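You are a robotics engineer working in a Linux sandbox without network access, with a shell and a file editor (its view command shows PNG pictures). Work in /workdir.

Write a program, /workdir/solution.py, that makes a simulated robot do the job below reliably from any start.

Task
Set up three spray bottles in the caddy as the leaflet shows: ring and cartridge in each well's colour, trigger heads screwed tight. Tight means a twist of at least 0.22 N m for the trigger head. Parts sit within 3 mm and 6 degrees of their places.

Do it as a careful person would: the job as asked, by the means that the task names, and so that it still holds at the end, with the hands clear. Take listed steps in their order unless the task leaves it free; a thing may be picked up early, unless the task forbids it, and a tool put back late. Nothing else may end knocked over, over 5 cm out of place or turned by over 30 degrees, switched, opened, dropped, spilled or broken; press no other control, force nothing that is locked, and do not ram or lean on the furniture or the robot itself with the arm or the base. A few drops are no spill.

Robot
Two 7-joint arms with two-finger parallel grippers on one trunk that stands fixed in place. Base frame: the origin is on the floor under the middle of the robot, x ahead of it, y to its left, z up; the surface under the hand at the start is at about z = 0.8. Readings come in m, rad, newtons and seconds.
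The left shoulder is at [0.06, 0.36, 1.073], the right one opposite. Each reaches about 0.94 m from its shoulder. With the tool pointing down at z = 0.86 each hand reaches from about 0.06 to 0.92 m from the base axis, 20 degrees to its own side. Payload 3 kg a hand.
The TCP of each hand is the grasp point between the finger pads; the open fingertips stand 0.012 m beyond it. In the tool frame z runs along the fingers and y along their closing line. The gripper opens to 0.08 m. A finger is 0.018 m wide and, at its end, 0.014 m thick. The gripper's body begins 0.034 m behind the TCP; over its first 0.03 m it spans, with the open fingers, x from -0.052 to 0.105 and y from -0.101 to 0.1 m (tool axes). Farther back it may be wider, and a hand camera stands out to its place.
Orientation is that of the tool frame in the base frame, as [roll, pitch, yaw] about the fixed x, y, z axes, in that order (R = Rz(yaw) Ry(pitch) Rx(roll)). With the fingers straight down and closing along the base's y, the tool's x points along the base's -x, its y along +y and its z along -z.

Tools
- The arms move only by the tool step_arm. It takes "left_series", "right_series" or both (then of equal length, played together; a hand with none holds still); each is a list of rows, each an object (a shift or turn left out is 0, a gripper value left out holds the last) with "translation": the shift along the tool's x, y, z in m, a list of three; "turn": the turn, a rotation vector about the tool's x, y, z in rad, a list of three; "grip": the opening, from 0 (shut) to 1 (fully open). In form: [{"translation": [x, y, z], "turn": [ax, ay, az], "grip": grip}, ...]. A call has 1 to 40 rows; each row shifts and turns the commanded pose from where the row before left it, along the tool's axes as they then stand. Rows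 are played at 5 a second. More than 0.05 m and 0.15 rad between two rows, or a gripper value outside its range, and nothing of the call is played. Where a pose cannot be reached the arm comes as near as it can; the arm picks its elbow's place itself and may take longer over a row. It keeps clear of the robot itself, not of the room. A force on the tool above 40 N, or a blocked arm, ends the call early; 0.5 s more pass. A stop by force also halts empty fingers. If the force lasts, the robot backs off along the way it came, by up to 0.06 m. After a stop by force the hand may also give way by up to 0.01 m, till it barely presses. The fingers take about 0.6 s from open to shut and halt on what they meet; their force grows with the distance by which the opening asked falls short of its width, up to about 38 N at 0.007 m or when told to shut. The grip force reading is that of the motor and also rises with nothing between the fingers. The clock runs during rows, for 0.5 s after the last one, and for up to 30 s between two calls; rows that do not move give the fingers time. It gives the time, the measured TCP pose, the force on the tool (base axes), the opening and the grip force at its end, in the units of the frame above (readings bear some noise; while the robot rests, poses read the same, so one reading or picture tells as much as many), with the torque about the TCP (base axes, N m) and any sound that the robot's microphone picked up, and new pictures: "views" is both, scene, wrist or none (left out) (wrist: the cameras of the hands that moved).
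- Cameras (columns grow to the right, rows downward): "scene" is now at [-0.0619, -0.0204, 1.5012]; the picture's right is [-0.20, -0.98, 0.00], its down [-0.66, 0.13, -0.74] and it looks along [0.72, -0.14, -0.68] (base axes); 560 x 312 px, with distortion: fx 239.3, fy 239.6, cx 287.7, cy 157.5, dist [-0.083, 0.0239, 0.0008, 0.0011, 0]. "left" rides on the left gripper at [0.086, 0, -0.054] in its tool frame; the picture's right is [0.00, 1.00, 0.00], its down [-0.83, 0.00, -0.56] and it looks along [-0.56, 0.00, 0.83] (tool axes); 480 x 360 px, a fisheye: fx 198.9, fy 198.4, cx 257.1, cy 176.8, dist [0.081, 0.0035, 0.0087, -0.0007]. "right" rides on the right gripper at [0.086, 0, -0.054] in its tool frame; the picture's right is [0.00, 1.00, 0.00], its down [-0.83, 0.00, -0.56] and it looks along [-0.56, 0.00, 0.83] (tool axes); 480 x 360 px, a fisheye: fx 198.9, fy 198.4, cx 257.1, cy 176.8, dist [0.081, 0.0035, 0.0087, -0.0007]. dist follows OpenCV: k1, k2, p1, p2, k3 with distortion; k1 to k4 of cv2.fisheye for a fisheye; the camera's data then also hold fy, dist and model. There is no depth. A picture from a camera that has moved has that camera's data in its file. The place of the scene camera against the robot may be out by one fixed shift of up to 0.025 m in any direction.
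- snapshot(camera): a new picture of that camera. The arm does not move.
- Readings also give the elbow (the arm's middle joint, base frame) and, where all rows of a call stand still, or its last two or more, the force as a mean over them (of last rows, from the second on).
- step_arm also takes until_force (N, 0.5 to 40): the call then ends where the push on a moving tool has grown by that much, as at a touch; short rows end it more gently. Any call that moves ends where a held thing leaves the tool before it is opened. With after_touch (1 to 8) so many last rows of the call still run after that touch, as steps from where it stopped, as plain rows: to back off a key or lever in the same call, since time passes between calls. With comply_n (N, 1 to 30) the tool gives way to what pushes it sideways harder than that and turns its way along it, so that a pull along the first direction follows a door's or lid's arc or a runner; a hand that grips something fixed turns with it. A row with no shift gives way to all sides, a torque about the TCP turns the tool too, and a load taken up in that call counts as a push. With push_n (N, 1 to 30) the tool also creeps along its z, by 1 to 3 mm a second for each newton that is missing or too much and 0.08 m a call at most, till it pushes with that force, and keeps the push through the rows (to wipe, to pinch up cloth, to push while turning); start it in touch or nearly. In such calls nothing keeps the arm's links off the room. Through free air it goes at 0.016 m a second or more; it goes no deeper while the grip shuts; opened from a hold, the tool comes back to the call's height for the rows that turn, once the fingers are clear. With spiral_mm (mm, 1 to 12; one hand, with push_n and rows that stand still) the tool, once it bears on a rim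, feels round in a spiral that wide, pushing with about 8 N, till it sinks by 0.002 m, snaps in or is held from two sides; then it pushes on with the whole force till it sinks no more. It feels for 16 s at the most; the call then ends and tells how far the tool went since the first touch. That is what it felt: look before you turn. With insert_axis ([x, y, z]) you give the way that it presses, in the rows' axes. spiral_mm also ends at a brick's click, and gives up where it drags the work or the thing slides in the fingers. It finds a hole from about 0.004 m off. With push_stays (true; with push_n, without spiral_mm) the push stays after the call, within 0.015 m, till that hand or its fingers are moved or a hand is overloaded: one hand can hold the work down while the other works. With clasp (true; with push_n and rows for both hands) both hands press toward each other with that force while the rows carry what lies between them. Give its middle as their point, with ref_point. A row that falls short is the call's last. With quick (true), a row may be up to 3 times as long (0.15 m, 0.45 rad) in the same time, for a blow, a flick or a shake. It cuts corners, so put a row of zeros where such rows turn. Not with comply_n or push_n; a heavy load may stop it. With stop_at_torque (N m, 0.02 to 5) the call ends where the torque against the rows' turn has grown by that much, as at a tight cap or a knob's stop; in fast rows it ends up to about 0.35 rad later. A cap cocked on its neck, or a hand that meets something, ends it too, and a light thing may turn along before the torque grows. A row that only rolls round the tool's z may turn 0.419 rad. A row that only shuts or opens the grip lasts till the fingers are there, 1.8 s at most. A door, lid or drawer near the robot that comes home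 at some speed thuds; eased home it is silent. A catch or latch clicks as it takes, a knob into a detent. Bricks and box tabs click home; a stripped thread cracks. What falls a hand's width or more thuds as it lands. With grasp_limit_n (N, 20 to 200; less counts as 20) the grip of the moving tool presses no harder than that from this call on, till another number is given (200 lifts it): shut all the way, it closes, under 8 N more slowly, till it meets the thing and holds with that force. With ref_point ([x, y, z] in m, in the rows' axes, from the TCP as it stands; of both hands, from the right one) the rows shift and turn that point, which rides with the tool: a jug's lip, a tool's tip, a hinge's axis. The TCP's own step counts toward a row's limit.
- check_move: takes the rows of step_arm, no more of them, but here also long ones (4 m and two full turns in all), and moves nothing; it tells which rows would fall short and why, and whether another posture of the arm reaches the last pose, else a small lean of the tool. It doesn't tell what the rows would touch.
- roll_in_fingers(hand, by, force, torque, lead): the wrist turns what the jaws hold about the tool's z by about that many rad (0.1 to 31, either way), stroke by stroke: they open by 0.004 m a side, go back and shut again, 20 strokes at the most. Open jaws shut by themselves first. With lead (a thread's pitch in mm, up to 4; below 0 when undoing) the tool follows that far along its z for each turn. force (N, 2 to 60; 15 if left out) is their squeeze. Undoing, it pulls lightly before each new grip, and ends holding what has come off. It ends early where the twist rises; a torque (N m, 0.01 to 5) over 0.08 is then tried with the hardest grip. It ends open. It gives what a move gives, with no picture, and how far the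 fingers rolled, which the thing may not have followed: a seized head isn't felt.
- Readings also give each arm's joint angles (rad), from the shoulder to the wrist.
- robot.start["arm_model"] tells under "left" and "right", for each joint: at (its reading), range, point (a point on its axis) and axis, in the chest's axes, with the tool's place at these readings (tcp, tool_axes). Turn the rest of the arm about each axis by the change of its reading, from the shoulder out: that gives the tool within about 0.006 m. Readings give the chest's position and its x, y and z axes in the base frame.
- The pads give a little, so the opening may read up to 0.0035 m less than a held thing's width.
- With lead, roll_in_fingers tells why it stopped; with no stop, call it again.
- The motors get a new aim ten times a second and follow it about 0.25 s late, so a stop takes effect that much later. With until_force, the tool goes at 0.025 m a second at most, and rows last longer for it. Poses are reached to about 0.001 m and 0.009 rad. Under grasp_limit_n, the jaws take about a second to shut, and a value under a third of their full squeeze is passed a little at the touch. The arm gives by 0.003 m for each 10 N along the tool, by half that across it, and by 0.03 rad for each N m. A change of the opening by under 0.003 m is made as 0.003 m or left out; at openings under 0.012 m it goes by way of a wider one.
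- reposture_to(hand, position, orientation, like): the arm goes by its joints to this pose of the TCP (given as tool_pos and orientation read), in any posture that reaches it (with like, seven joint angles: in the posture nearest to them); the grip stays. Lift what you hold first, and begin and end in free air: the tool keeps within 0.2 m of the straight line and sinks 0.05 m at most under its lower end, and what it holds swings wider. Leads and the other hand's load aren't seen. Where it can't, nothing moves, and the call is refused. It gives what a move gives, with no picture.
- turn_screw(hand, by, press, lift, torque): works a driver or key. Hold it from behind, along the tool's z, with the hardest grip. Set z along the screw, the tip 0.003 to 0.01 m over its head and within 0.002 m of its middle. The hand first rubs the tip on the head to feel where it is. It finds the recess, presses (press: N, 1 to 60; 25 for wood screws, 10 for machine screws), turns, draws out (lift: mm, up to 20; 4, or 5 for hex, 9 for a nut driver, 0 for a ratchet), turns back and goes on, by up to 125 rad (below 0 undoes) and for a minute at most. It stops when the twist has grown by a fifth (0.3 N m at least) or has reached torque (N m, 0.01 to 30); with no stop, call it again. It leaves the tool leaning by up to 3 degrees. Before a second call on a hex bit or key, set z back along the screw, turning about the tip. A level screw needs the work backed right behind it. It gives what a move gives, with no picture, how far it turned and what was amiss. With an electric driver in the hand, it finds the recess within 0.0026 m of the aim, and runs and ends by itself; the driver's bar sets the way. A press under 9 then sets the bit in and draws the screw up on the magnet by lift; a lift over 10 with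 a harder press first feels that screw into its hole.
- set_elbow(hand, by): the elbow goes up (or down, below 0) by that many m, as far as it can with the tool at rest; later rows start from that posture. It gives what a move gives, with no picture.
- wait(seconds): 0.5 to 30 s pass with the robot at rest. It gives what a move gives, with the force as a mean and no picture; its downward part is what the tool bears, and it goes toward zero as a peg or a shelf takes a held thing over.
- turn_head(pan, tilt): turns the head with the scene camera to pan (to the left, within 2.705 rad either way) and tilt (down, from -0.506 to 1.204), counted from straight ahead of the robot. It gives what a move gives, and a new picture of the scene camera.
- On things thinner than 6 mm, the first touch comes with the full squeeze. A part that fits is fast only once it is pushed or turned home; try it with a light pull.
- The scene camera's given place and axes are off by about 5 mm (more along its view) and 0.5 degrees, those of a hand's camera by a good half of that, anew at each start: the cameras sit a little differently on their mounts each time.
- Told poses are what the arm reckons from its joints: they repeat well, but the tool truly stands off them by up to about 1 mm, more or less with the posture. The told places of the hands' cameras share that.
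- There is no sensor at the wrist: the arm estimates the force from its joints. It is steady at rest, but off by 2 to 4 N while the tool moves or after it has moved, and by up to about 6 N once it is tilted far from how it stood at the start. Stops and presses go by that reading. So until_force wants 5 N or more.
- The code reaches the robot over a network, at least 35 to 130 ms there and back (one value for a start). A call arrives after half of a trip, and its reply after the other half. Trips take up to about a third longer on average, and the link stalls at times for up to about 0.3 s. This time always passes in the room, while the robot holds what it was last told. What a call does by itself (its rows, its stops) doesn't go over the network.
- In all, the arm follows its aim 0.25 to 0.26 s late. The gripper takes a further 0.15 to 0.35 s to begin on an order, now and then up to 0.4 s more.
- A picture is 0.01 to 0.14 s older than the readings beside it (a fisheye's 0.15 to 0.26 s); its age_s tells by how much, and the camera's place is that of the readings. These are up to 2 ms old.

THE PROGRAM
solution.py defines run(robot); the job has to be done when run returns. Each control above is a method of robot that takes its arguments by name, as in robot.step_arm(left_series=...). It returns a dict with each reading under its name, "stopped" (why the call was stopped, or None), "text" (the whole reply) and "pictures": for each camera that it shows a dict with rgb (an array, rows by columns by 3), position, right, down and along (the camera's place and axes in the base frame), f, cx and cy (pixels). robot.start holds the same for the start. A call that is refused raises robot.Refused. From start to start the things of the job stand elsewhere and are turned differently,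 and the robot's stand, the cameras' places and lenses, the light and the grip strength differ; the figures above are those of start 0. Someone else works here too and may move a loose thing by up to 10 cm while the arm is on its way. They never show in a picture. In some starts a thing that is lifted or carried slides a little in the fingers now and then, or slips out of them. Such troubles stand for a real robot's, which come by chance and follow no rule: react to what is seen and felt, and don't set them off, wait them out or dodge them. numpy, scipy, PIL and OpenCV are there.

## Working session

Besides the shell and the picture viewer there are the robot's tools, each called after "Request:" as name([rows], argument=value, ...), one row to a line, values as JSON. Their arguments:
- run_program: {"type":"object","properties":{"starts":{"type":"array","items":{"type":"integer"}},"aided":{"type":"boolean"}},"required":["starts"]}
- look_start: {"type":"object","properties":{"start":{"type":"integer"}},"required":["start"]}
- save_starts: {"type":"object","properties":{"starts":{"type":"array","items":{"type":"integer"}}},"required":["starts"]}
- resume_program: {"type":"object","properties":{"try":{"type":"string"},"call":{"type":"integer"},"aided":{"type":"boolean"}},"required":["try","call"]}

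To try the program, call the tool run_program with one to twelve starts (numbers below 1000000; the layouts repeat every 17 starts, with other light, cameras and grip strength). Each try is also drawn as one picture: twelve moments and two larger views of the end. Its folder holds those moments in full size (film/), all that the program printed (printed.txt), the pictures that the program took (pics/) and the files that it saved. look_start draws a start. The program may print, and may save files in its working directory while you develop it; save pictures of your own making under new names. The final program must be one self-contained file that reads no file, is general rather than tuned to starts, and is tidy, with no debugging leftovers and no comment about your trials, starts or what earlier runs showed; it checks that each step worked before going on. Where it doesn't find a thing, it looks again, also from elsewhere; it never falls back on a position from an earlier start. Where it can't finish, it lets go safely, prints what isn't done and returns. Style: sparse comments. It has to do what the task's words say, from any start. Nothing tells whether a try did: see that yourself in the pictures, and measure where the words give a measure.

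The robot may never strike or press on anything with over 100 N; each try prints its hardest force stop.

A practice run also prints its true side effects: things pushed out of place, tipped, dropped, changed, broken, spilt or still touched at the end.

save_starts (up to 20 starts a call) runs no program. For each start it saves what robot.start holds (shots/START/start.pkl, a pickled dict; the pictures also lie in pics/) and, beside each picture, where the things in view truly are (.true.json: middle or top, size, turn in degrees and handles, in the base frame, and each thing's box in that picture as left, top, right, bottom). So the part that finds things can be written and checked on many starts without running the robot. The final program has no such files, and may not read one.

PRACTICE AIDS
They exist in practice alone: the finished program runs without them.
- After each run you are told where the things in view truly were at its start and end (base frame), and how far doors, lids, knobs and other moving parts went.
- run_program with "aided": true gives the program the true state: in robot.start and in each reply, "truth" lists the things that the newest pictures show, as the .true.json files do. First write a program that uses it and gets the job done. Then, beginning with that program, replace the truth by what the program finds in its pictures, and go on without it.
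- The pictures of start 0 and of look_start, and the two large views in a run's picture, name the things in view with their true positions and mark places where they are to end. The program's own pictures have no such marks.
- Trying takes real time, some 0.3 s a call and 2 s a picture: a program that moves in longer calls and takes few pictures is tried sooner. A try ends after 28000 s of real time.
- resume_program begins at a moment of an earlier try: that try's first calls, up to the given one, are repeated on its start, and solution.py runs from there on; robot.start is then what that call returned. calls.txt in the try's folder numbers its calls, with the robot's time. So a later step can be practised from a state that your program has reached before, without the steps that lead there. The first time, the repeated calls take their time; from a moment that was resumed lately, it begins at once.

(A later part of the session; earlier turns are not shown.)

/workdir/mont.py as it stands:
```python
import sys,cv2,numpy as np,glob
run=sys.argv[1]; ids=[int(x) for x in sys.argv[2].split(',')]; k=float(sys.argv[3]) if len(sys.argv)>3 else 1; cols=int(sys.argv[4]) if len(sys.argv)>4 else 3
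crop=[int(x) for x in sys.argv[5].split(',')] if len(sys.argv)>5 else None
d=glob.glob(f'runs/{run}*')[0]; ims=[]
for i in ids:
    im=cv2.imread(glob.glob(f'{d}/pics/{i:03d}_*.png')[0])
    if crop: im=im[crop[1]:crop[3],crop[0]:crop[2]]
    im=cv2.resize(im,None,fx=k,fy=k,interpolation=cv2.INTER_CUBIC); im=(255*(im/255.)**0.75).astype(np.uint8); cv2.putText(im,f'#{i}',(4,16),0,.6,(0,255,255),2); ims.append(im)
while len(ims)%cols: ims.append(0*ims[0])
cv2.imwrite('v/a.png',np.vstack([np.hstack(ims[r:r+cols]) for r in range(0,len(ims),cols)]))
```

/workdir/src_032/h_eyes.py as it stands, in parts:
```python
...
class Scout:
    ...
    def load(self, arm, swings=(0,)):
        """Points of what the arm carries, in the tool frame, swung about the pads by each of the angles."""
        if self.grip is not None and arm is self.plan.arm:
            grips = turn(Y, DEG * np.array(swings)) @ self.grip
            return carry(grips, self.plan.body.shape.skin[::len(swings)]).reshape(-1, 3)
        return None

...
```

View /workdir/v/a.png

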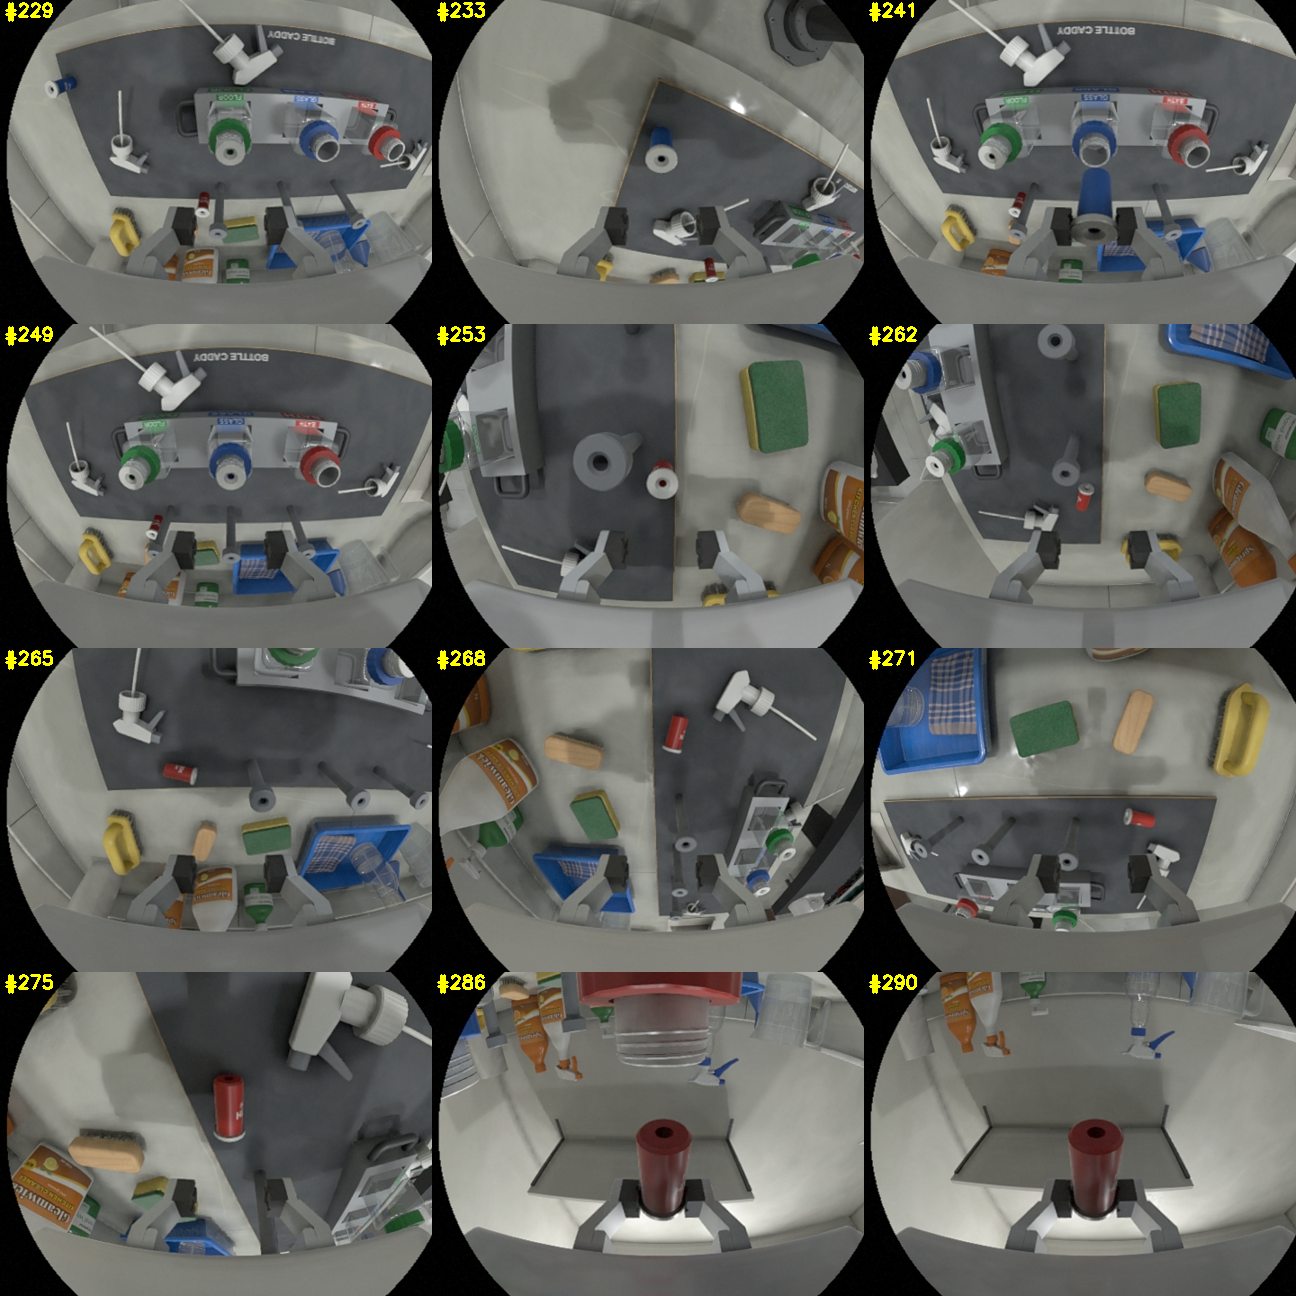

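```bash
cd /workdir && python mont.py 033_start103 295,299,303,307,313,316,319,323,327,341,344,347 0.9 3; cat src/g_scene.py; sed -n 1,140p src/e_plan.py
```

```text
# ---------------------------------------------------------------- what is where

NAMES = ["bottle"] * 3 + ["head"] * 3 + [f"{colour} {kind}" for kind in ("ring", "cartridge") for colour in COLOURS]
SEAT = {"bottle": 4 * MM, "ring": 86.4 * MM, "cartridge": 70.2 * MM, "head": 9 * MM}
MOUTH = {"bottle": 37 * MM, "ring": 30 * MM, "cartridge": 32 * MM, "head": 105 * MM, "post": 110.5 * MM}
THREAD_TURN, THREAD_TRAVEL = 619 * DEG, 5 * MM  # of a head, from the first touch till it is tight
CARTRIDGE_DROP = 14 * MM
LEAFLET_SIDE = [(-0.25, 0.25), (0.4, 1), (-1, 0.26)]


class Well:
    """A well of the caddy, its colour, and the parts that sit in it."""

    def __init__(self, caddy, place, colour):
        self.caddy, self.place, self.colour, self.parts = caddy, place, colour, {}
        self.unsure = False  # the top part has yet to be pressed home or screwed tight
        self.turn_left = 0.0  # the least that its head has yet to be turned

    def seat(self, kind):
        T = self.caddy.T @ pose(self.place * (MM, MM, 0) + SEAT["bottle"] * Z)
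        if "bottle" in self.parts:
            T[:3, 3] = self.parts["bottle"].T[:3, 3]
        return T if kind == "bottle" else T @ shift(Z, SEAT[kind]) @ turn(Z, np.pi * (kind == "head"))

    @property
    def top(self):
        return list(self.parts.values())[-1] if self.parts else None

    def put(self, body, unsure):
        self.parts[body.kind], self.unsure = body, unsure

    def name(self, kind):
        return f"{self.colour} {kind}" if kind in ("ring", "cartridge") else kind


class Scene:
    def __init__(self, board, caddy):
        self.board, self.caddy = board, caddy
        self.fixed, self.loose, self.wells, self.zones = [caddy], [], [], [LEAFLET_SIDE]

    def seated(self):
        return [part for well in self.wells for part in well.parts.values()]

    def bodies(self, *but):
        return [body for body in self.fixed + self.seated() + self.loose if body not in but]

    def missing(self):
        names = list(NAMES)
        for body in self.seated() + self.loose:
            names.remove(body.name)
        return names

    def stage(self):
        """The kind of part whose turn it is, or None when all are in."""
        return next((kind for kind in PARTS if any(kind not in well.parts for well in self.wells)), None)

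    def move_caddy(self, T):
        change = T @ inv(self.caddy.T)
        for body in [self.caddy] + self.seated():
            body.T = change @ body.T

    def world(self, *but):
        return World(self.board, self.bodies(*but), self.zones)

    def later(self, body):
        """The world as it will be when it is the body's turn."""
        if body.kind == self.stage():
            return self.world(body)
        stage = PARTS.index(body.kind)
        filled = [Body(well.name(kind), well.seat(kind)) for well in self.wells for kind in PARTS[:stage]]
        waiting = [other for other in self.loose if other is not body and PARTS.index(other.kind) >= stage]
        return World(self.board, self.fixed + filled + waiting, self.zones)

    def free_posts(self):
        """The poses of a head in each of the posts that hold none."""
        poses = [self.board.T @ pose(post * MM + 4 * MM * Z) for post in POSTS]
        return [T for T in poses if all(apart(T, body.T)[0] > 30 * MM for body in filter(standing, self.loose))]

    def post_goal(self, arms, world):
        """The free posts from which a head can then be taken from above, or None."""
        poses, holds = spun(self.free_posts(), 24), HOLDS["standing head"]
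        cost = np.min([reach(arm, world, poses, holds, holds.cost, shift(Z, LIFT), 240)[0].min(1) for arm in arms], 0)
        return Goal("post", poses, MOUTH["post"], cost, -40 * MM * self.board.T[:3, 0]) if cost.min() < np.inf else None

    def goal_for(self, arms, world, body):
        """Where the body has to go next. A lying head is stood in a post first, so that it ends facing the labels."""
        wells = [well for well in self.wells if well.name(body.kind) == body.name and body.kind not in well.parts]
        if body.kind != "head":
            poses = [well.seat(body.kind) @ shift(Z, CARTRIDGE_DROP * (body.kind == "cartridge")) for well in wells]
            return Goal("well", spun(poses, SPINS[body.kind]), MOUTH[body.kind])
        poses = spun([well.seat("head") @ shift(Z, THREAD_TRAVEL) @ turn(Z, THREAD_TURN) for well in wells], 24)
        cost = [0.02 * abs(well.place[1]) + 60 * bool(turned) for well in wells for turned in range(24)]
        goal = Goal("well", poses, MOUTH["head"], cost, 50 * MM * self.board.T[:3, 0])
        return goal if standing(body) else self.post_goal(arms, world) or goal

    def layby_for(self, arms, body, avoid=()):
        later = self.later(body)
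        others = np.vstack([np.empty((0, 3)), *avoid])
        return layby(arms, self.board, self.world(body), later, body, self.goal_for(arms, later, body), others)

    def well_at(self, T):
        return min(self.wells, key=lambda well: np.linalg.norm((well.seat("bottle") - T)[:2, 3]))


# ---------------------------------------------------------------- ways to hold a part

HOVER = 70 * MM
CROWN, LIFT = 149 * MM, 127 * MM  # where a standing head is held, and how far it is lifted to clear its post
SAG = {"bottle": 22 * MM, "ring": 8 * MM, "cartridge": 12 * MM, "head": 40 * MM}  # a part may hang lower than reckoned
SPINS = {"bottle": 4, "ring": 24, "cartridge": 24, "head": 1}


class Holds:
    """Tool poses in a part's frame, before and after the jaws have centred the part.

    The hand comes to an exact hold along its own z, to a rough one from straight above.
    """

    def __init__(self, T, shut, width, opening, cost, rough):
        self.T, self.shut, self.width, self.opening, self.cost, self.rough = T, shut, width, opening, cost, rough


def exact_holds(name, rows):
    """From rows of spin, height, tilt, flip, how far the TCP stays back, width, opening and cost."""
    spin, height, tilt, flip, back, width, opening, cost = np.transpose(rows)
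    T = turn(Z, spin * DEG) @ shift(Z, height * MM) @ turn(Y, tilt * DEG + np.pi) @ turn(Z, flip * np.pi)
    T = T @ shift(-Z, back * MM)
    fits = hand_gaps(SHAPES[name].skin, T, opening * MM, HOVER) > 1.4 * MM
    return Holds(T[fits], T[fits], width[fits] * MM, opening[fits] * MM, cost[fits], False)


def ring_height(tilt):
    return 2 + 12 * np.cos(tilt * DEG) + 9 * abs(np.sin(tilt * DEG))


HOLDS = {
    "bottle": exact_holds("bottle", [
        (0, height, tilt, 0, 0, 49, 66, abs(tilt) / 25 + cost) for tilt in range(-135, 136, 15)
        for height, cost in ((85.5, 2), (82.5, 0), (77, -0.2), (62, 0), (40, 0), (18, 1))]),
    "ring": exact_holds("red ring", [
        (0, ring_height(tilt) + more, tilt, 0, 0, 44, 58, abs(tilt) / 15 + more)
        for tilt in range(-45, 46, 15) for more in (0, 2.5)]),
    "cartridge": exact_holds("red cartridge", [
        (0, 47.5, tilt, 0, back, 28, 42, abs(tilt) / 25 + back / 2) for tilt in range(-90, 91, 15) for back in (0, 6)]
        + [(0, 25, tilt, 0, 0, 20.5, 38, 4) for tilt in range(-135, 136, 15)]),
    # The camera rides on the shroud's side, from where it sees the tube's end and the post.
    "head": exact_holds("head", [
        (spin, 102.5, tilt, 0, back, 36, 45, abs(spin % 180 - 90) / 12 + cost + back / 2)
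        for spin in (60, 75, 90, 105, 120, 240, 255, 270, 285, 300) for back in (0, 4)
        for tilt, cost in ((87, 1), (85, 0), (82.5, 2), (80, 6), (74, 12))]),
    "lying head": exact_holds("head", [
        (spin, 102.5, tilt, flip, back, 36, 45, abs(spin % 180 - 90) / 12 + abs(tilt - 100) / 20 + back / 2)
        for spin in (60, 75, 90, 105, 120, 240, 255, 270, 285, 300) for tilt in range(45, 150, 10)
        for flip in (0, 1) for back in (0, 5)]),
    "standing head": exact_holds("head", [
        (0, CROWN / MM, tilt, flip, 0, 21, 44, 10 * flip + abs(tilt)) for flip in (0, 1) for tilt in (0, -13, 13)]),
}
# How a part in a well is made fast: pressed down with the fingertips or, if it is a head, held to be screwed.
FASTENINGS = {"bottle": exact_holds("bottle", [(0, 130, 0, 0, 0, 14, 14, 0)]),
              "ring": exact_holds("red ring", [(0, 28, 0, 0, 0, 33, 33, 0)]),
              "cartridge": exact_holds("red cartridge", [(0, 63, 0, 0, 0, 6, 6, 0)]),
              "head": exact_holds("head", [(0, CROWN / MM, 0, flip, 0, 21, 44, flip) for flip in (0, 1)])}
# Where else a part can be pinched: the ends of the line on which the TCP may lie, the turn of the closing line,
# width, depth of the pads, spins, and how far the closing jaws may draw the part along.
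ENDWISE = turn(X, np.pi / 2)
PINCHES = {
    "bottle": [((0, 0, 15), (0, 0, 84), pose(), 49, 9, 4, 10), ((0, 0, 100), (0, 0, 110), pose(), 27.6, 9, 360, 10)],
    "ring": [((0, 0, 5), (0, 0, 5), pose(), 44, 13, 360, 15), ((0, 18.2, 6), (0, 18.2, 6), pose(), 7.4, 12, 360, 33)],
    "cartridge": [((0, 0, 47.5), (0, 0, 47.5), pose(), 28, 8, 360, 8), ((0, 0, 10), (0, 0, 34), pose(), 20.5, 8, 360, 20),
                  ((0, 0, 24.3), (0, 0, 24.3), ENDWISE, 48.6, 8, 1, 12)],
    "head": [((0, 0, 10), (0, 0, 84), pose(), 4, 6, 360, 3), ((0, 0, 103), (0, 0, 105), pose(), 36, 8, 360, 12),
             ((17, 0, 124.3), (12.5, 0, 124.3), ENDWISE, 59, 12, 2, 8)],
}


def pinched(pinch, genes):
    """Rough holds at a pinch, from rows of numbers between 0 and 1."""
    worst, best, closing, width, depth, spins, draw = pinch
    spin, place, tilt, flip, roll, aside, back, play = genes.T
    roll, play, line = (roll - 0.5) * 60 * DEG, 6 + 10 * play, np.subtract(worst, best)
    aside = (2 * aside - 1) * abs(2 * aside - 1) * np.minimum((80 - width - play) / 2, draw)
    back = back * (depth - width / 2 * abs(np.sin(roll)))
    T = turn(Z, np.floor(spin * spins) * 2 * np.pi / spins) @ shift(best + np.outer(place, line), MM)
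    T = T @ closing @ turn(Y, 2 * np.pi * tilt) @ turn(Z, np.round(flip) * np.pi)
    cost = abs(roll) / (8 * DEG) + abs(aside) / 5 + back / 6 + place * np.linalg.norm(line) / 25
    return Holds(T @ turn(X, roll) @ shift(Y, aside * MM) @ shift(-Z, back * MM), T @ shift(-Z, back * MM),
                 np.full(len(T), width * MM), (width + play + 2 * abs(aside)) * MM, cost, True)


def rough_holds(arms, world, body, thorough=True):
    """Searches for holds that keep clear of everything around the body."""
    def merit(holds):
        T = body.T @ holds.T
        floors, zones = world.room_gaps(T, holds.opening)
        spare = np.max([arm.spare_reach(T) for arm in arms], 0)
        gaps = np.min([touchy(floors), zones, touchy(spare - 2 * MM), -0.1 * T[:, 2, 2] - 0.04], 0)
        live = np.flatnonzero(gaps > -25 * MM)
        gaps[live] = np.minimum(gaps[live], touchy(hand_gaps(skin, T[live], holds.opening[live], far=4 * MM)))
        live = np.flatnonzero(gaps > -25 * MM)
        gaps[live] = np.minimum(gaps[live], hand_gaps(world.points, T[live], holds.opening[live]))
        live, pressed = np.flatnonzero(gaps > -25 * MM), np.zeros(len(T))
        if len(live):  # the closing jaws may draw the body against something
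            pressed[live] = touching - world.load_gaps(carry(T[live] @ inv(holds.shut[live]), outline))[1]
        return np.where(gaps > -25 * MM, -snug(gaps, -np.inf) - holds.cost - 4 * np.maximum(pressed / MM, 0), 1e6 * gaps)

    def touchy(gaps):
        return np.interp(gaps, MM * np.array([-99, 1.5, 4]), MM * np.array([-300, 1.5, 14]))

    random, skin, outline, found, top = np.random.default_rng(0), body.skin, body.shape.skin[::3], [], -np.inf
    touching = min(world.load_gaps(skin[None])[1, 0], 0)
    for attempt in range(6):
        for pinch, flip in itertools.product(PINCHES[body.kind], (0.0, 1.0)):
            genes = random.random((1200, 8))
            for spread in (0.15, 0.12, 0.07, 0.04) * (1 + bool(attempt)) + (0.02, 0):
                genes[:, 3] = flip
                merits = merit(pinched(pinch, genes))
                best = genes[np.argsort(-merits)[:12]]
                genes = np.vstack([best] + [best + spread * random.normal(size=best.shape) * (0.3, 1, 0.3, 0, 2, 2, 2, 2)
                                            for _ in range(10)])
                genes[:, 4:], genes[:, 1] = np.clip(genes[:, 4:], 0, 1), np.clip(genes[:, 1], 0, 1)
            holds, top = pinched(pinch, best[::2]), max(top, merits.max())
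            fits = hand_gaps(skin, body.T @ holds.T, holds.opening) > 0.8 * MM
            found.append([column[fits] for column in (holds.T, holds.shut, holds.width, holds.opening, holds.cost)])
        if top > -8 or not thorough:
            break
    return Holds(*(np.concatenate(column) for column in zip(*found)), True)


def standing(body):
    return body.kind == "head" and lean(body.T) < 30 * DEG


def holds_for(body, goal):
    if standing(body):
        return HOLDS["standing head"]
    return HOLDS["lying head" if body.kind == "head" and goal.kind == "mat" else body.kind]


# ---------------------------------------------------------------- planning

def spun(poses, count):
    return (np.array(poses)[:, None] @ turn(Z, np.arange(count) * 2 * np.pi / count)).reshape(-1, 4, 4)
```

View /workdir/v/a.png

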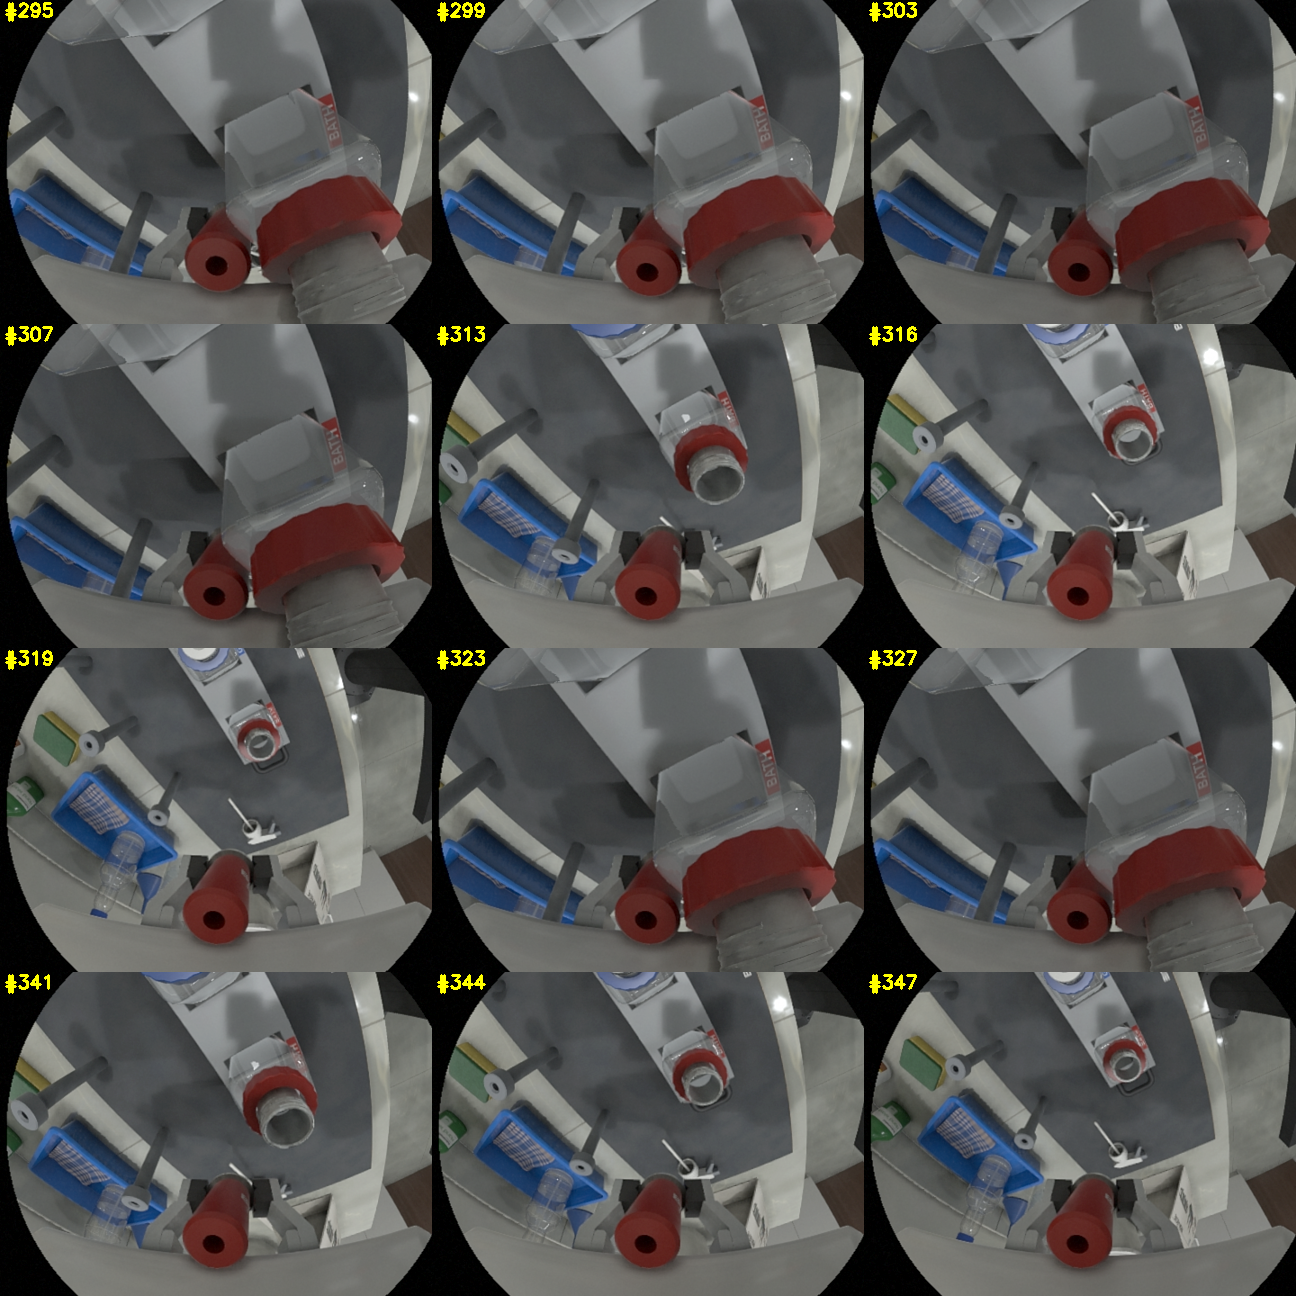

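```bash
cd /workdir && python - <<'E'
import json,numpy as np,glob
np.set_printoptions(precision=3,suppress=True)
for i in (249,253,262,275,286,290,295,299,307,313,316,319,323,341,364,369,388,392,412,420,433,437):
    j=json.load(open(glob.glob(f'runs/033_start103/pics/{i:03d}_*.json')[0]))
    p,r,d,a=[np.array(j[k]) for k in ('position','right','down','along')]
    x=-0.83*d-0.56*a; z=-0.56*d+0.83*a; tcp=p-0.086*x+0.054*z
    print(i,'tcp',tcp,'z',z,'x',x)
E
sed -n 140,375p src/e_plan.py
```

```text
249 tcp [ 0.635 -0.233  1.017] z [ 0.001  0.002 -1.001] x [-1.001 -0.003 -0.001]
253 tcp [ 0.814 -0.404  0.926] z [ 0.004  0.254 -0.968] x [0.01  0.968 0.254]
262 tcp [ 0.815 -0.346  1.021] z [ 0.003 -0.003 -1.001] x [ 0.002  1.001 -0.003]
275 tcp [ 0.798 -0.449  0.897] z [ 0.028  0.112 -0.995] x [-0.249 -0.963 -0.115]
286 tcp [ 0.636 -0.132  1.008] z [ 1.001 -0.005  0.007] x [ 0.007 -0.003 -1.001]
290 tcp [ 0.637 -0.132  1.079] z [ 1.001 -0.005  0.007] x [ 0.006 -0.004 -1.001]
295 tcp [ 0.678 -0.114  0.881] z [ 0.035  0.062 -0.999] x [-0.498 -0.866 -0.072]
299 tcp [ 0.676 -0.115  0.881] z [ 0.042  0.069 -0.998] x [-0.499 -0.864 -0.081]
307 tcp [ 0.676 -0.115  0.879] z [ 0.038  0.074 -0.998] x [-0.501 -0.863 -0.083]
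313 tcp [ 0.675 -0.116  0.948] z [ 0.043  0.065 -0.998] x [-0.494 -0.868 -0.078]
316 tcp [ 0.675 -0.116  0.994] z [ 0.043  0.065 -0.998] x [-0.494 -0.868 -0.078]
319 tcp [ 0.675 -0.115  1.039] z [ 0.043  0.065 -0.998] x [-0.494 -0.868 -0.078]
323 tcp [ 0.676 -0.115  0.879] z [ 0.038  0.063 -0.999] x [-0.501 -0.864 -0.074]
341 tcp [ 0.677 -0.115  0.949] z [ 0.047  0.061 -0.998] x [-0.501 -0.864 -0.077]
364 tcp [ 0.675 -0.115  0.88 ] z [ 0.042  0.063 -0.998] x [-0.495 -0.867 -0.076]
369 tcp [ 0.677 -0.116  0.948] z [ 0.038  0.067 -0.998] x [-0.502 -0.863 -0.077]
388 tcp [ 0.676 -0.115  0.879] z [ 0.031  0.062 -0.999] x [-0.496 -0.867 -0.07 ]
392 tcp [ 0.677 -0.115  0.88 ] z [ 0.04   0.064 -0.998] x [-0.499 -0.865 -0.075]
412 tcp [ 0.677 -0.115  0.88 ] z [ 0.037  0.065 -0.998] x [-0.494 -0.868 -0.075]
420 tcp [ 0.677 -0.115  0.879] z [ 0.038  0.068 -0.998] x [-0.497 -0.866 -0.078]
433 tcp [ 0.676 -0.115  0.879] z [ 0.035  0.062 -0.999] x [-0.5   -0.864 -0.072]
437 tcp [ 0.677 -0.115  0.88 ] z [ 0.043  0.069 -0.998] x [-0.496 -0.866 -0.081]
    return (np.array(poses)[:, None] @ turn(Z, np.arange(count) * 2 * np.pi / count)).reshape(-1, 4, 4)


def alike_poses(body):
    """The poses that look the same as the body's; round parts start with their y axis level."""
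    T = body.T
    if SPINS[body.kind] > 4 and lean(T) > 3 * DEG:
        T = T @ turn(Z, heading(T[2, :3]))
    return spun([T], SPINS[body.kind])


def tight(gaps, least):
    """The cost of small gaps; infinite below the least."""
    return np.where(gaps > least, (np.maximum(13 * MM - gaps, 0) / (4 * MM)) ** 2, np.inf)


def snug(gaps, least):
    """The same for the hand beside a thing, where the last millimetres count most."""
    return tight(gaps, least) + 1.5 * np.maximum(4 - gaps / MM, 0) ** 2


def reach(arm, world, poses, holds, base, hover=None, most=120):
    """Costs and postures for the part in each pose (rows) with each hold (columns).

    With a hover, the part is in the hand and comes down from where that shifts it to.
    """
    rise = 0 if hover is None else hover[2, 3]
    cost = np.array(np.broadcast_to(base, (len(poses), len(holds.T))), float)
    postures = np.zeros(cost.shape + (7,))
    p, h = np.nonzero(np.isfinite(cost))
    T, total = poses[p] @ (holds.shut if rise else holds.T)[h], cost[p, h]

    def keep(chosen):
        nonlocal p, h, T, total
        p, h, T, total = p[chosen], h[chosen], T[chosen], total[chosen]
        return len(p)

    def best(count):
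        order = np.argsort(total + 3 * np.random.default_rng(0).random(len(p)))
        return keep(order[np.isfinite(total[order])][:count])

    cost[:] = np.inf
    total += np.where(T[:, 2, 2] < 0.2, tight(arm.spare_reach(T), 0), np.inf)
    if not best(30 * most):
        return cost, postures
    floors, zones = world.room_gaps(T, holds.opening[h])
    total += np.where(floors > 1 * MM, tight(zones, 1 * MM), np.inf)
    if not best(8 * most):
        return cost, postures
    gaps = hand_gaps(world.points, T, holds.opening[h], 0 if holds.rough else HOVER)
    for share in (0.3, 0.6, 1) if rise else ():
        tilted = np.flatnonzero((gaps > 1 * MM) & (T[:, 2, 2] > -0.999))
        above = shift(Z, share * rise) @ T[tilted]
        gaps[tilted] = np.minimum(gaps[tilted], hand_gaps(world.points, above, holds.width[h[tilted]]))
    total += snug(gaps, -0.5 * MM if holds.rough else 2.5 * MM)
    if not best(most):
        return cost, postures
    q, strain = arm.solve(T)
    gaps, ends = world.arm_gaps(arm, q), [shift(Z, HOVER) @ T if holds.rough else T @ shift(-Z, HOVER)]
    for end in ends + ([shift(Z, rise) @ T, hover @ T] if rise else []):
        there, error = arm.inverse(end, q, 6)
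        gaps = np.minimum(gaps, np.where(error < 1 * MM, world.arm_gaps(arm, there), -1))
    across = np.maximum(-np.sign(arm.shoulder[1]) * T[:, 1, 3] - 0.1, 0)
    cost[p, h], postures[p, h] = total + strain + tight(gaps, 0) + 30 * across, q
    return cost, postures


class Goal:
    """Poses at which a part may be put, and their costs. It enters the place at `mouth` above them.

    Before that, the hand looks from a little higher, and from `beside` them.
    """

    def __init__(self, kind, poses, mouth, cost=0.0, beside=(0, 0, 0)):
        self.kind, self.poses, self.cost = kind, np.array(poses), np.zeros(len(poses)) + cost
        self.mouth, self.hover, self.drop = mouth, pose(beside + (mouth + 28 * MM) * Z), 0.0

    def variants(self):
        """The goal, then the same from its other side, or a little above the mat for fingers below the part."""
        yield self
        if self.kind == "well" and self.hover[0, 3]:
            goal = copy.copy(self)
            goal.hover, goal.cost = pose(self.hover[:3, 3] * (-1, -1, 1)), self.cost + 3
            yield goal
        for drop in (4 * MM, 8 * MM) if self.kind == "mat" else ():
            goal = copy.copy(self)
            goal.poses, goal.drop, goal.cost = shift(Z, drop) @ self.poses, drop, self.cost + drop / MM
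            yield goal


class Plan:
    def __init__(self, body, cost, arm, holds, h, pick, q_pick, goal, g, q_place):
        self.body, self.cost, self.arm, self.pick, self.q_pick, self.rough = body, cost, arm, pick, q_pick, holds.rough
        self.goal, self.place, self.q_place = goal, goal.poses[g], q_place
        self.hold, self.shut, self.width, self.opening = holds.T[h], holds.shut[h], holds.width[h], holds.opening[h]

    def least_gap(self, world):
        """On the hand's way to the part, and on its way out with it."""
        T, load = self.pick @ self.hold, carry(inv(self.shut), self.body.shape.skin[::2])
        return min(way_out(self.arm, world, T, self.opening, part=self.body.skin)[1],
                   way_out(self.arm, world, T, self.width, load)[1])


def first(plans):
    return next(filter(None, plans), None)


def cheapest(plans):
    return min(filter(None, plans), key=lambda plan: plan.cost, default=None)


def plan_move(arms, world, body, goal, holds=None):
    """The best way for one arm to take the body straight to the goal, or None."""
    if not goal or not len(goal.poses):
        return None
    holds, plans = holds or holds_for(body, goal), []
    poses = body.T[None] if holds.rough else alike_poses(body)
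    tools = poses[:, None] @ holds.T
    base = holds.cost + sum(15 * (np.linalg.norm(tools - failed, axis=(2, 3)) < 0.5) for failed in body.failed)
    for arm in arms if len(holds.T) else ():
        pick, q_pick = reach(arm, world, poses, holds, base, shift(Z, LIFT) if standing(body) else None)
        place, q_place = reach(arm, world, goal.poses, holds, pick.min(0) + goal.cost[:, None], goal.hover)
        for h in np.flatnonzero(np.isfinite(place.min(0))):
            p, g = pick[:, h].argmin(), place[:, h].argmin()
            plans.append(Plan(body, place[g, h], arm, holds, h, poses[p], q_pick[p, h], goal, g, q_place[g, h]))
    checked = []
    for plan in sorted(plans, key=lambda plan: plan.cost):
        if len(checked) == 8 or checked and cheapest(checked).cost <= plan.cost:
            break
        gap = FAR if standing(body) or holds is FASTENINGS[body.kind] else plan.least_gap(world)
        plan.cost += 6 * max(2.5 - gap / MM, 0) if gap > -1.5 * MM else np.inf
        checked.append(plan)
    return cheapest(plan for plan in checked if plan.cost < np.inf)


def onward(arms, world, body, stops, goal):
    """The cost of taking the body from each of the stops on to the goal."""
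    holds, count, costs = holds_for(body.at(stops[0]), goal), SPINS[body.kind], []
    for arm in arms:
        place = reach(arm, world, goal.poses, holds, holds.cost + goal.cost[:, None], goal.hover)[0].min(0)
        pick = reach(arm, world, spun(stops, count), holds, place, most=300)[0]
        costs.append(pick.reshape(len(stops), -1).min(1))
    return np.min(costs, 0)


def free_spots(board, points, count):
    """Places on the mat with the most room around them."""
    spots = carry(board.T, block(np.arange(-0.11, 0.1, 0.02), np.arange(-0.33, 0.34, 0.02), [0]))
    room = np.minimum(cKDTree(points[:, :2]).query(spots[:, :2])[0], 0.11)
    merit = room - 0.05 * np.linalg.norm(spots[:, :2] - board.T[:2, 3] + (0.1, 0), axis=1)
    chosen = []
    for _ in range(count):
        chosen.append(spots[merit.argmax()] * (1, 1, 0))
        merit[np.linalg.norm(spots[:, :2] - chosen[-1][:2], axis=1) < 0.05] = -np.inf
    return chosen


def layby(arms, board, world, later, body, goal, avoid):
    """A goal of places on the mat from which the body can go on to the given goal in the later world."""
    attitudes = [] if body.kind == "head" else resting(body.name, 0, MAT, (0, 30, 60) if body.kind == "bottle" else [0])
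    if body.kind in LYING and lean(body.T) > 60 * DEG:
        lying = resting(body.name, LYING[body.kind], MAT, range(0, 360, 20))
        attitudes += [T for T in lying if body.kind != "head" or T[2, 1] * body.T[2, 1] >= 0]
    taken = np.vstack([world.points, later.points, avoid])
    stops = np.array([pose(spot) @ T for spot in free_spots(board, taken, 8) for T in attitudes])
    skins = carry(stops, body.shape.skin[::3])
    room = cKDTree(taken).query(skins, distance_upper_bound=FAR)[0].min(1)
    inside = (abs(carry(inv(board.T), skins)[..., :2]) < (0.152, 0.385)).mean((1, 2)) > 0.97
    stops, room = stops[(room > 14 * MM) & inside], room[(room > 14 * MM) & inside]
    if not len(stops):
        return None
    cost = np.minimum(onward(arms, later, body, stops, goal), 60) + 3 * (lean(stops) > 0.1) + tight(room / 2, 0)
    return Goal("mat", spun(stops, SPINS[body.kind]), SAG[body.kind] + 10 * MM, np.repeat(cost, SPINS[body.kind]))


def way_out(arm, world, T, opening, load=None, part=None):
    """Poses through which the hand gets from T into the open, and the least gap on the way.

    It carries the load, or its open fingers pass the part.
    """
    def gaps_at(steps):
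        poses = shift(steps.reshape(-1, 3), 1) @ T
        gaps = np.minimum(world.gaps(poses, opening), arm.spare_reach(poses) + 5 * MM)
        if part is not None:
            gaps = np.minimum(gaps, hand_gaps(part, poses, opening, far=FAR) + 3 * MM)
        if load is not None:
            loaded = world.load_gaps(carry(poses, load))
            gone = np.linalg.norm(steps.reshape(-1, 3), axis=1)
            touch = np.clip(2.5 * MM - loaded[:, :1], 0, [0 * gone + FAR, np.interp(gone, (0, 0.07), (4 * MM, 1 * MM))])
            gaps = np.minimum(gaps, np.min(loaded + touch, 0))
        return gaps.reshape(steps.shape[:2])

    def best_of(firsts):
        steps = np.hstack([firsts[:, None] * shares, firsts[:, None] + np.outer(range(1, 16), 8 * MM * Z)])
        gaps = gaps_at(steps)
        high = np.where(steps[..., 2] > min(50 * MM, firsts[0, 2] - MM), gaps, -1)[:, 10:]
        ends = 10 + np.where(high.max(1) > 18 * MM, (high > 18 * MM).argmax(1), high.argmax(1))
        gaps = np.where(np.arange(gaps.shape[1]) <= ends[:, None], np.minimum(gaps, 8 * MM), 8 * MM)
        risk = np.exp(-gaps / (1.5 * MM)).sum(1)
        risk[:2] *= (0.5, 0.7) if load is None else (0.7, 0.5)
        best = risk.argmin()
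        return [pose(steps[best, k]) @ T for k in sorted({10, ends[best]})], gaps[best].min()

    plain, shares = np.array([-HOVER * T[:3, 2], HOVER * Z]), np.linspace(0, 1, 11)[:, None]
    way, gap = best_of(plain)
    if gap > 2.4 * MM or gaps_at(np.zeros((1, 1, 3))) < gap + 0.2 * MM:
        return way, gap
    rays = MM * lathe((55, 8), (55, 30), sides=40)[:, None] * shares
    gaps = gaps_at(rays)
    merits = (np.minimum.accumulate(gaps, 1) + 0.3 * np.minimum(gaps, 8 * MM))[:, 2::2]
    level = [ray[np.argsort(-merit)[:5]] for ray, merit in zip(rays[:, 2::2].swapaxes(0, 1), merits.T)]
    return best_of(np.vstack([plain, MM * lathe((6, 55), (14, 55), (35, 55), sides=8), *level]))


def route(arm, world, begin, end, opening, load):
    """Postures through which the arm gets from one posture to another, raised as far as needed."""
    ends, best = arm.forward(np.array([begin, end]))[0], (-np.inf, None)
    for level, back in ((0, 0), (1.0, 0), (1.07, 0), (1.14, 0), (1.22, 0), (1.14, 0.12), (1.25, 0.15)):
        raised = ends.copy()
        raised[:, 2, 3] = np.maximum(raised[:, 2, 3], level)
        raised[:, 0, 3] -= back
        vias = arm.inverse(raised, np.array([begin, end]), 10, 0)[0]
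        stops = [begin, *vias[np.linalg.norm(raised - ends, axis=(1, 2)) > 10 * MM], end]
        q = np.vstack([np.linspace(a, b, int(abs(b - a).max() / 0.04) + 2) for a, b in zip(stops, stops[1:])])
        T = arm.forward(q)[0]
        gaps = np.minimum(world.gaps(T, opening), world.arm_gaps(arm, q) + 10 * MM)
        gaps = gaps if load is None else np.minimum(gaps, world.load_gaps(carry(T, load)).min(0))
        wanted = np.minimum(*(gaps[k] + 0.15 * np.linalg.norm(T[:, :3, 3] - T[k, :3, 3], axis=1) for k in (0, -1)))
        spare = np.min(gaps - np.minimum(wanted - 0.2 * abs(wanted), 22 * MM))
        if load is not None:  # what is carried stays over the counter
            x = carry(world.back @ T, load.mean(0)[None])[:, 0, 0]
            spare = min(spare, max(x.min() - min(x[0], x[-1], FLOORS[0, 0, 0] + 40 * MM) + 15 * MM, -5 * MM))
        if spare >= 0:
            return stops[1:]
        best = max(best, (spare, stops[1:]), key=lambda pair: pair[0])
    return best[1] if best[0] > -12 * MM else None
```

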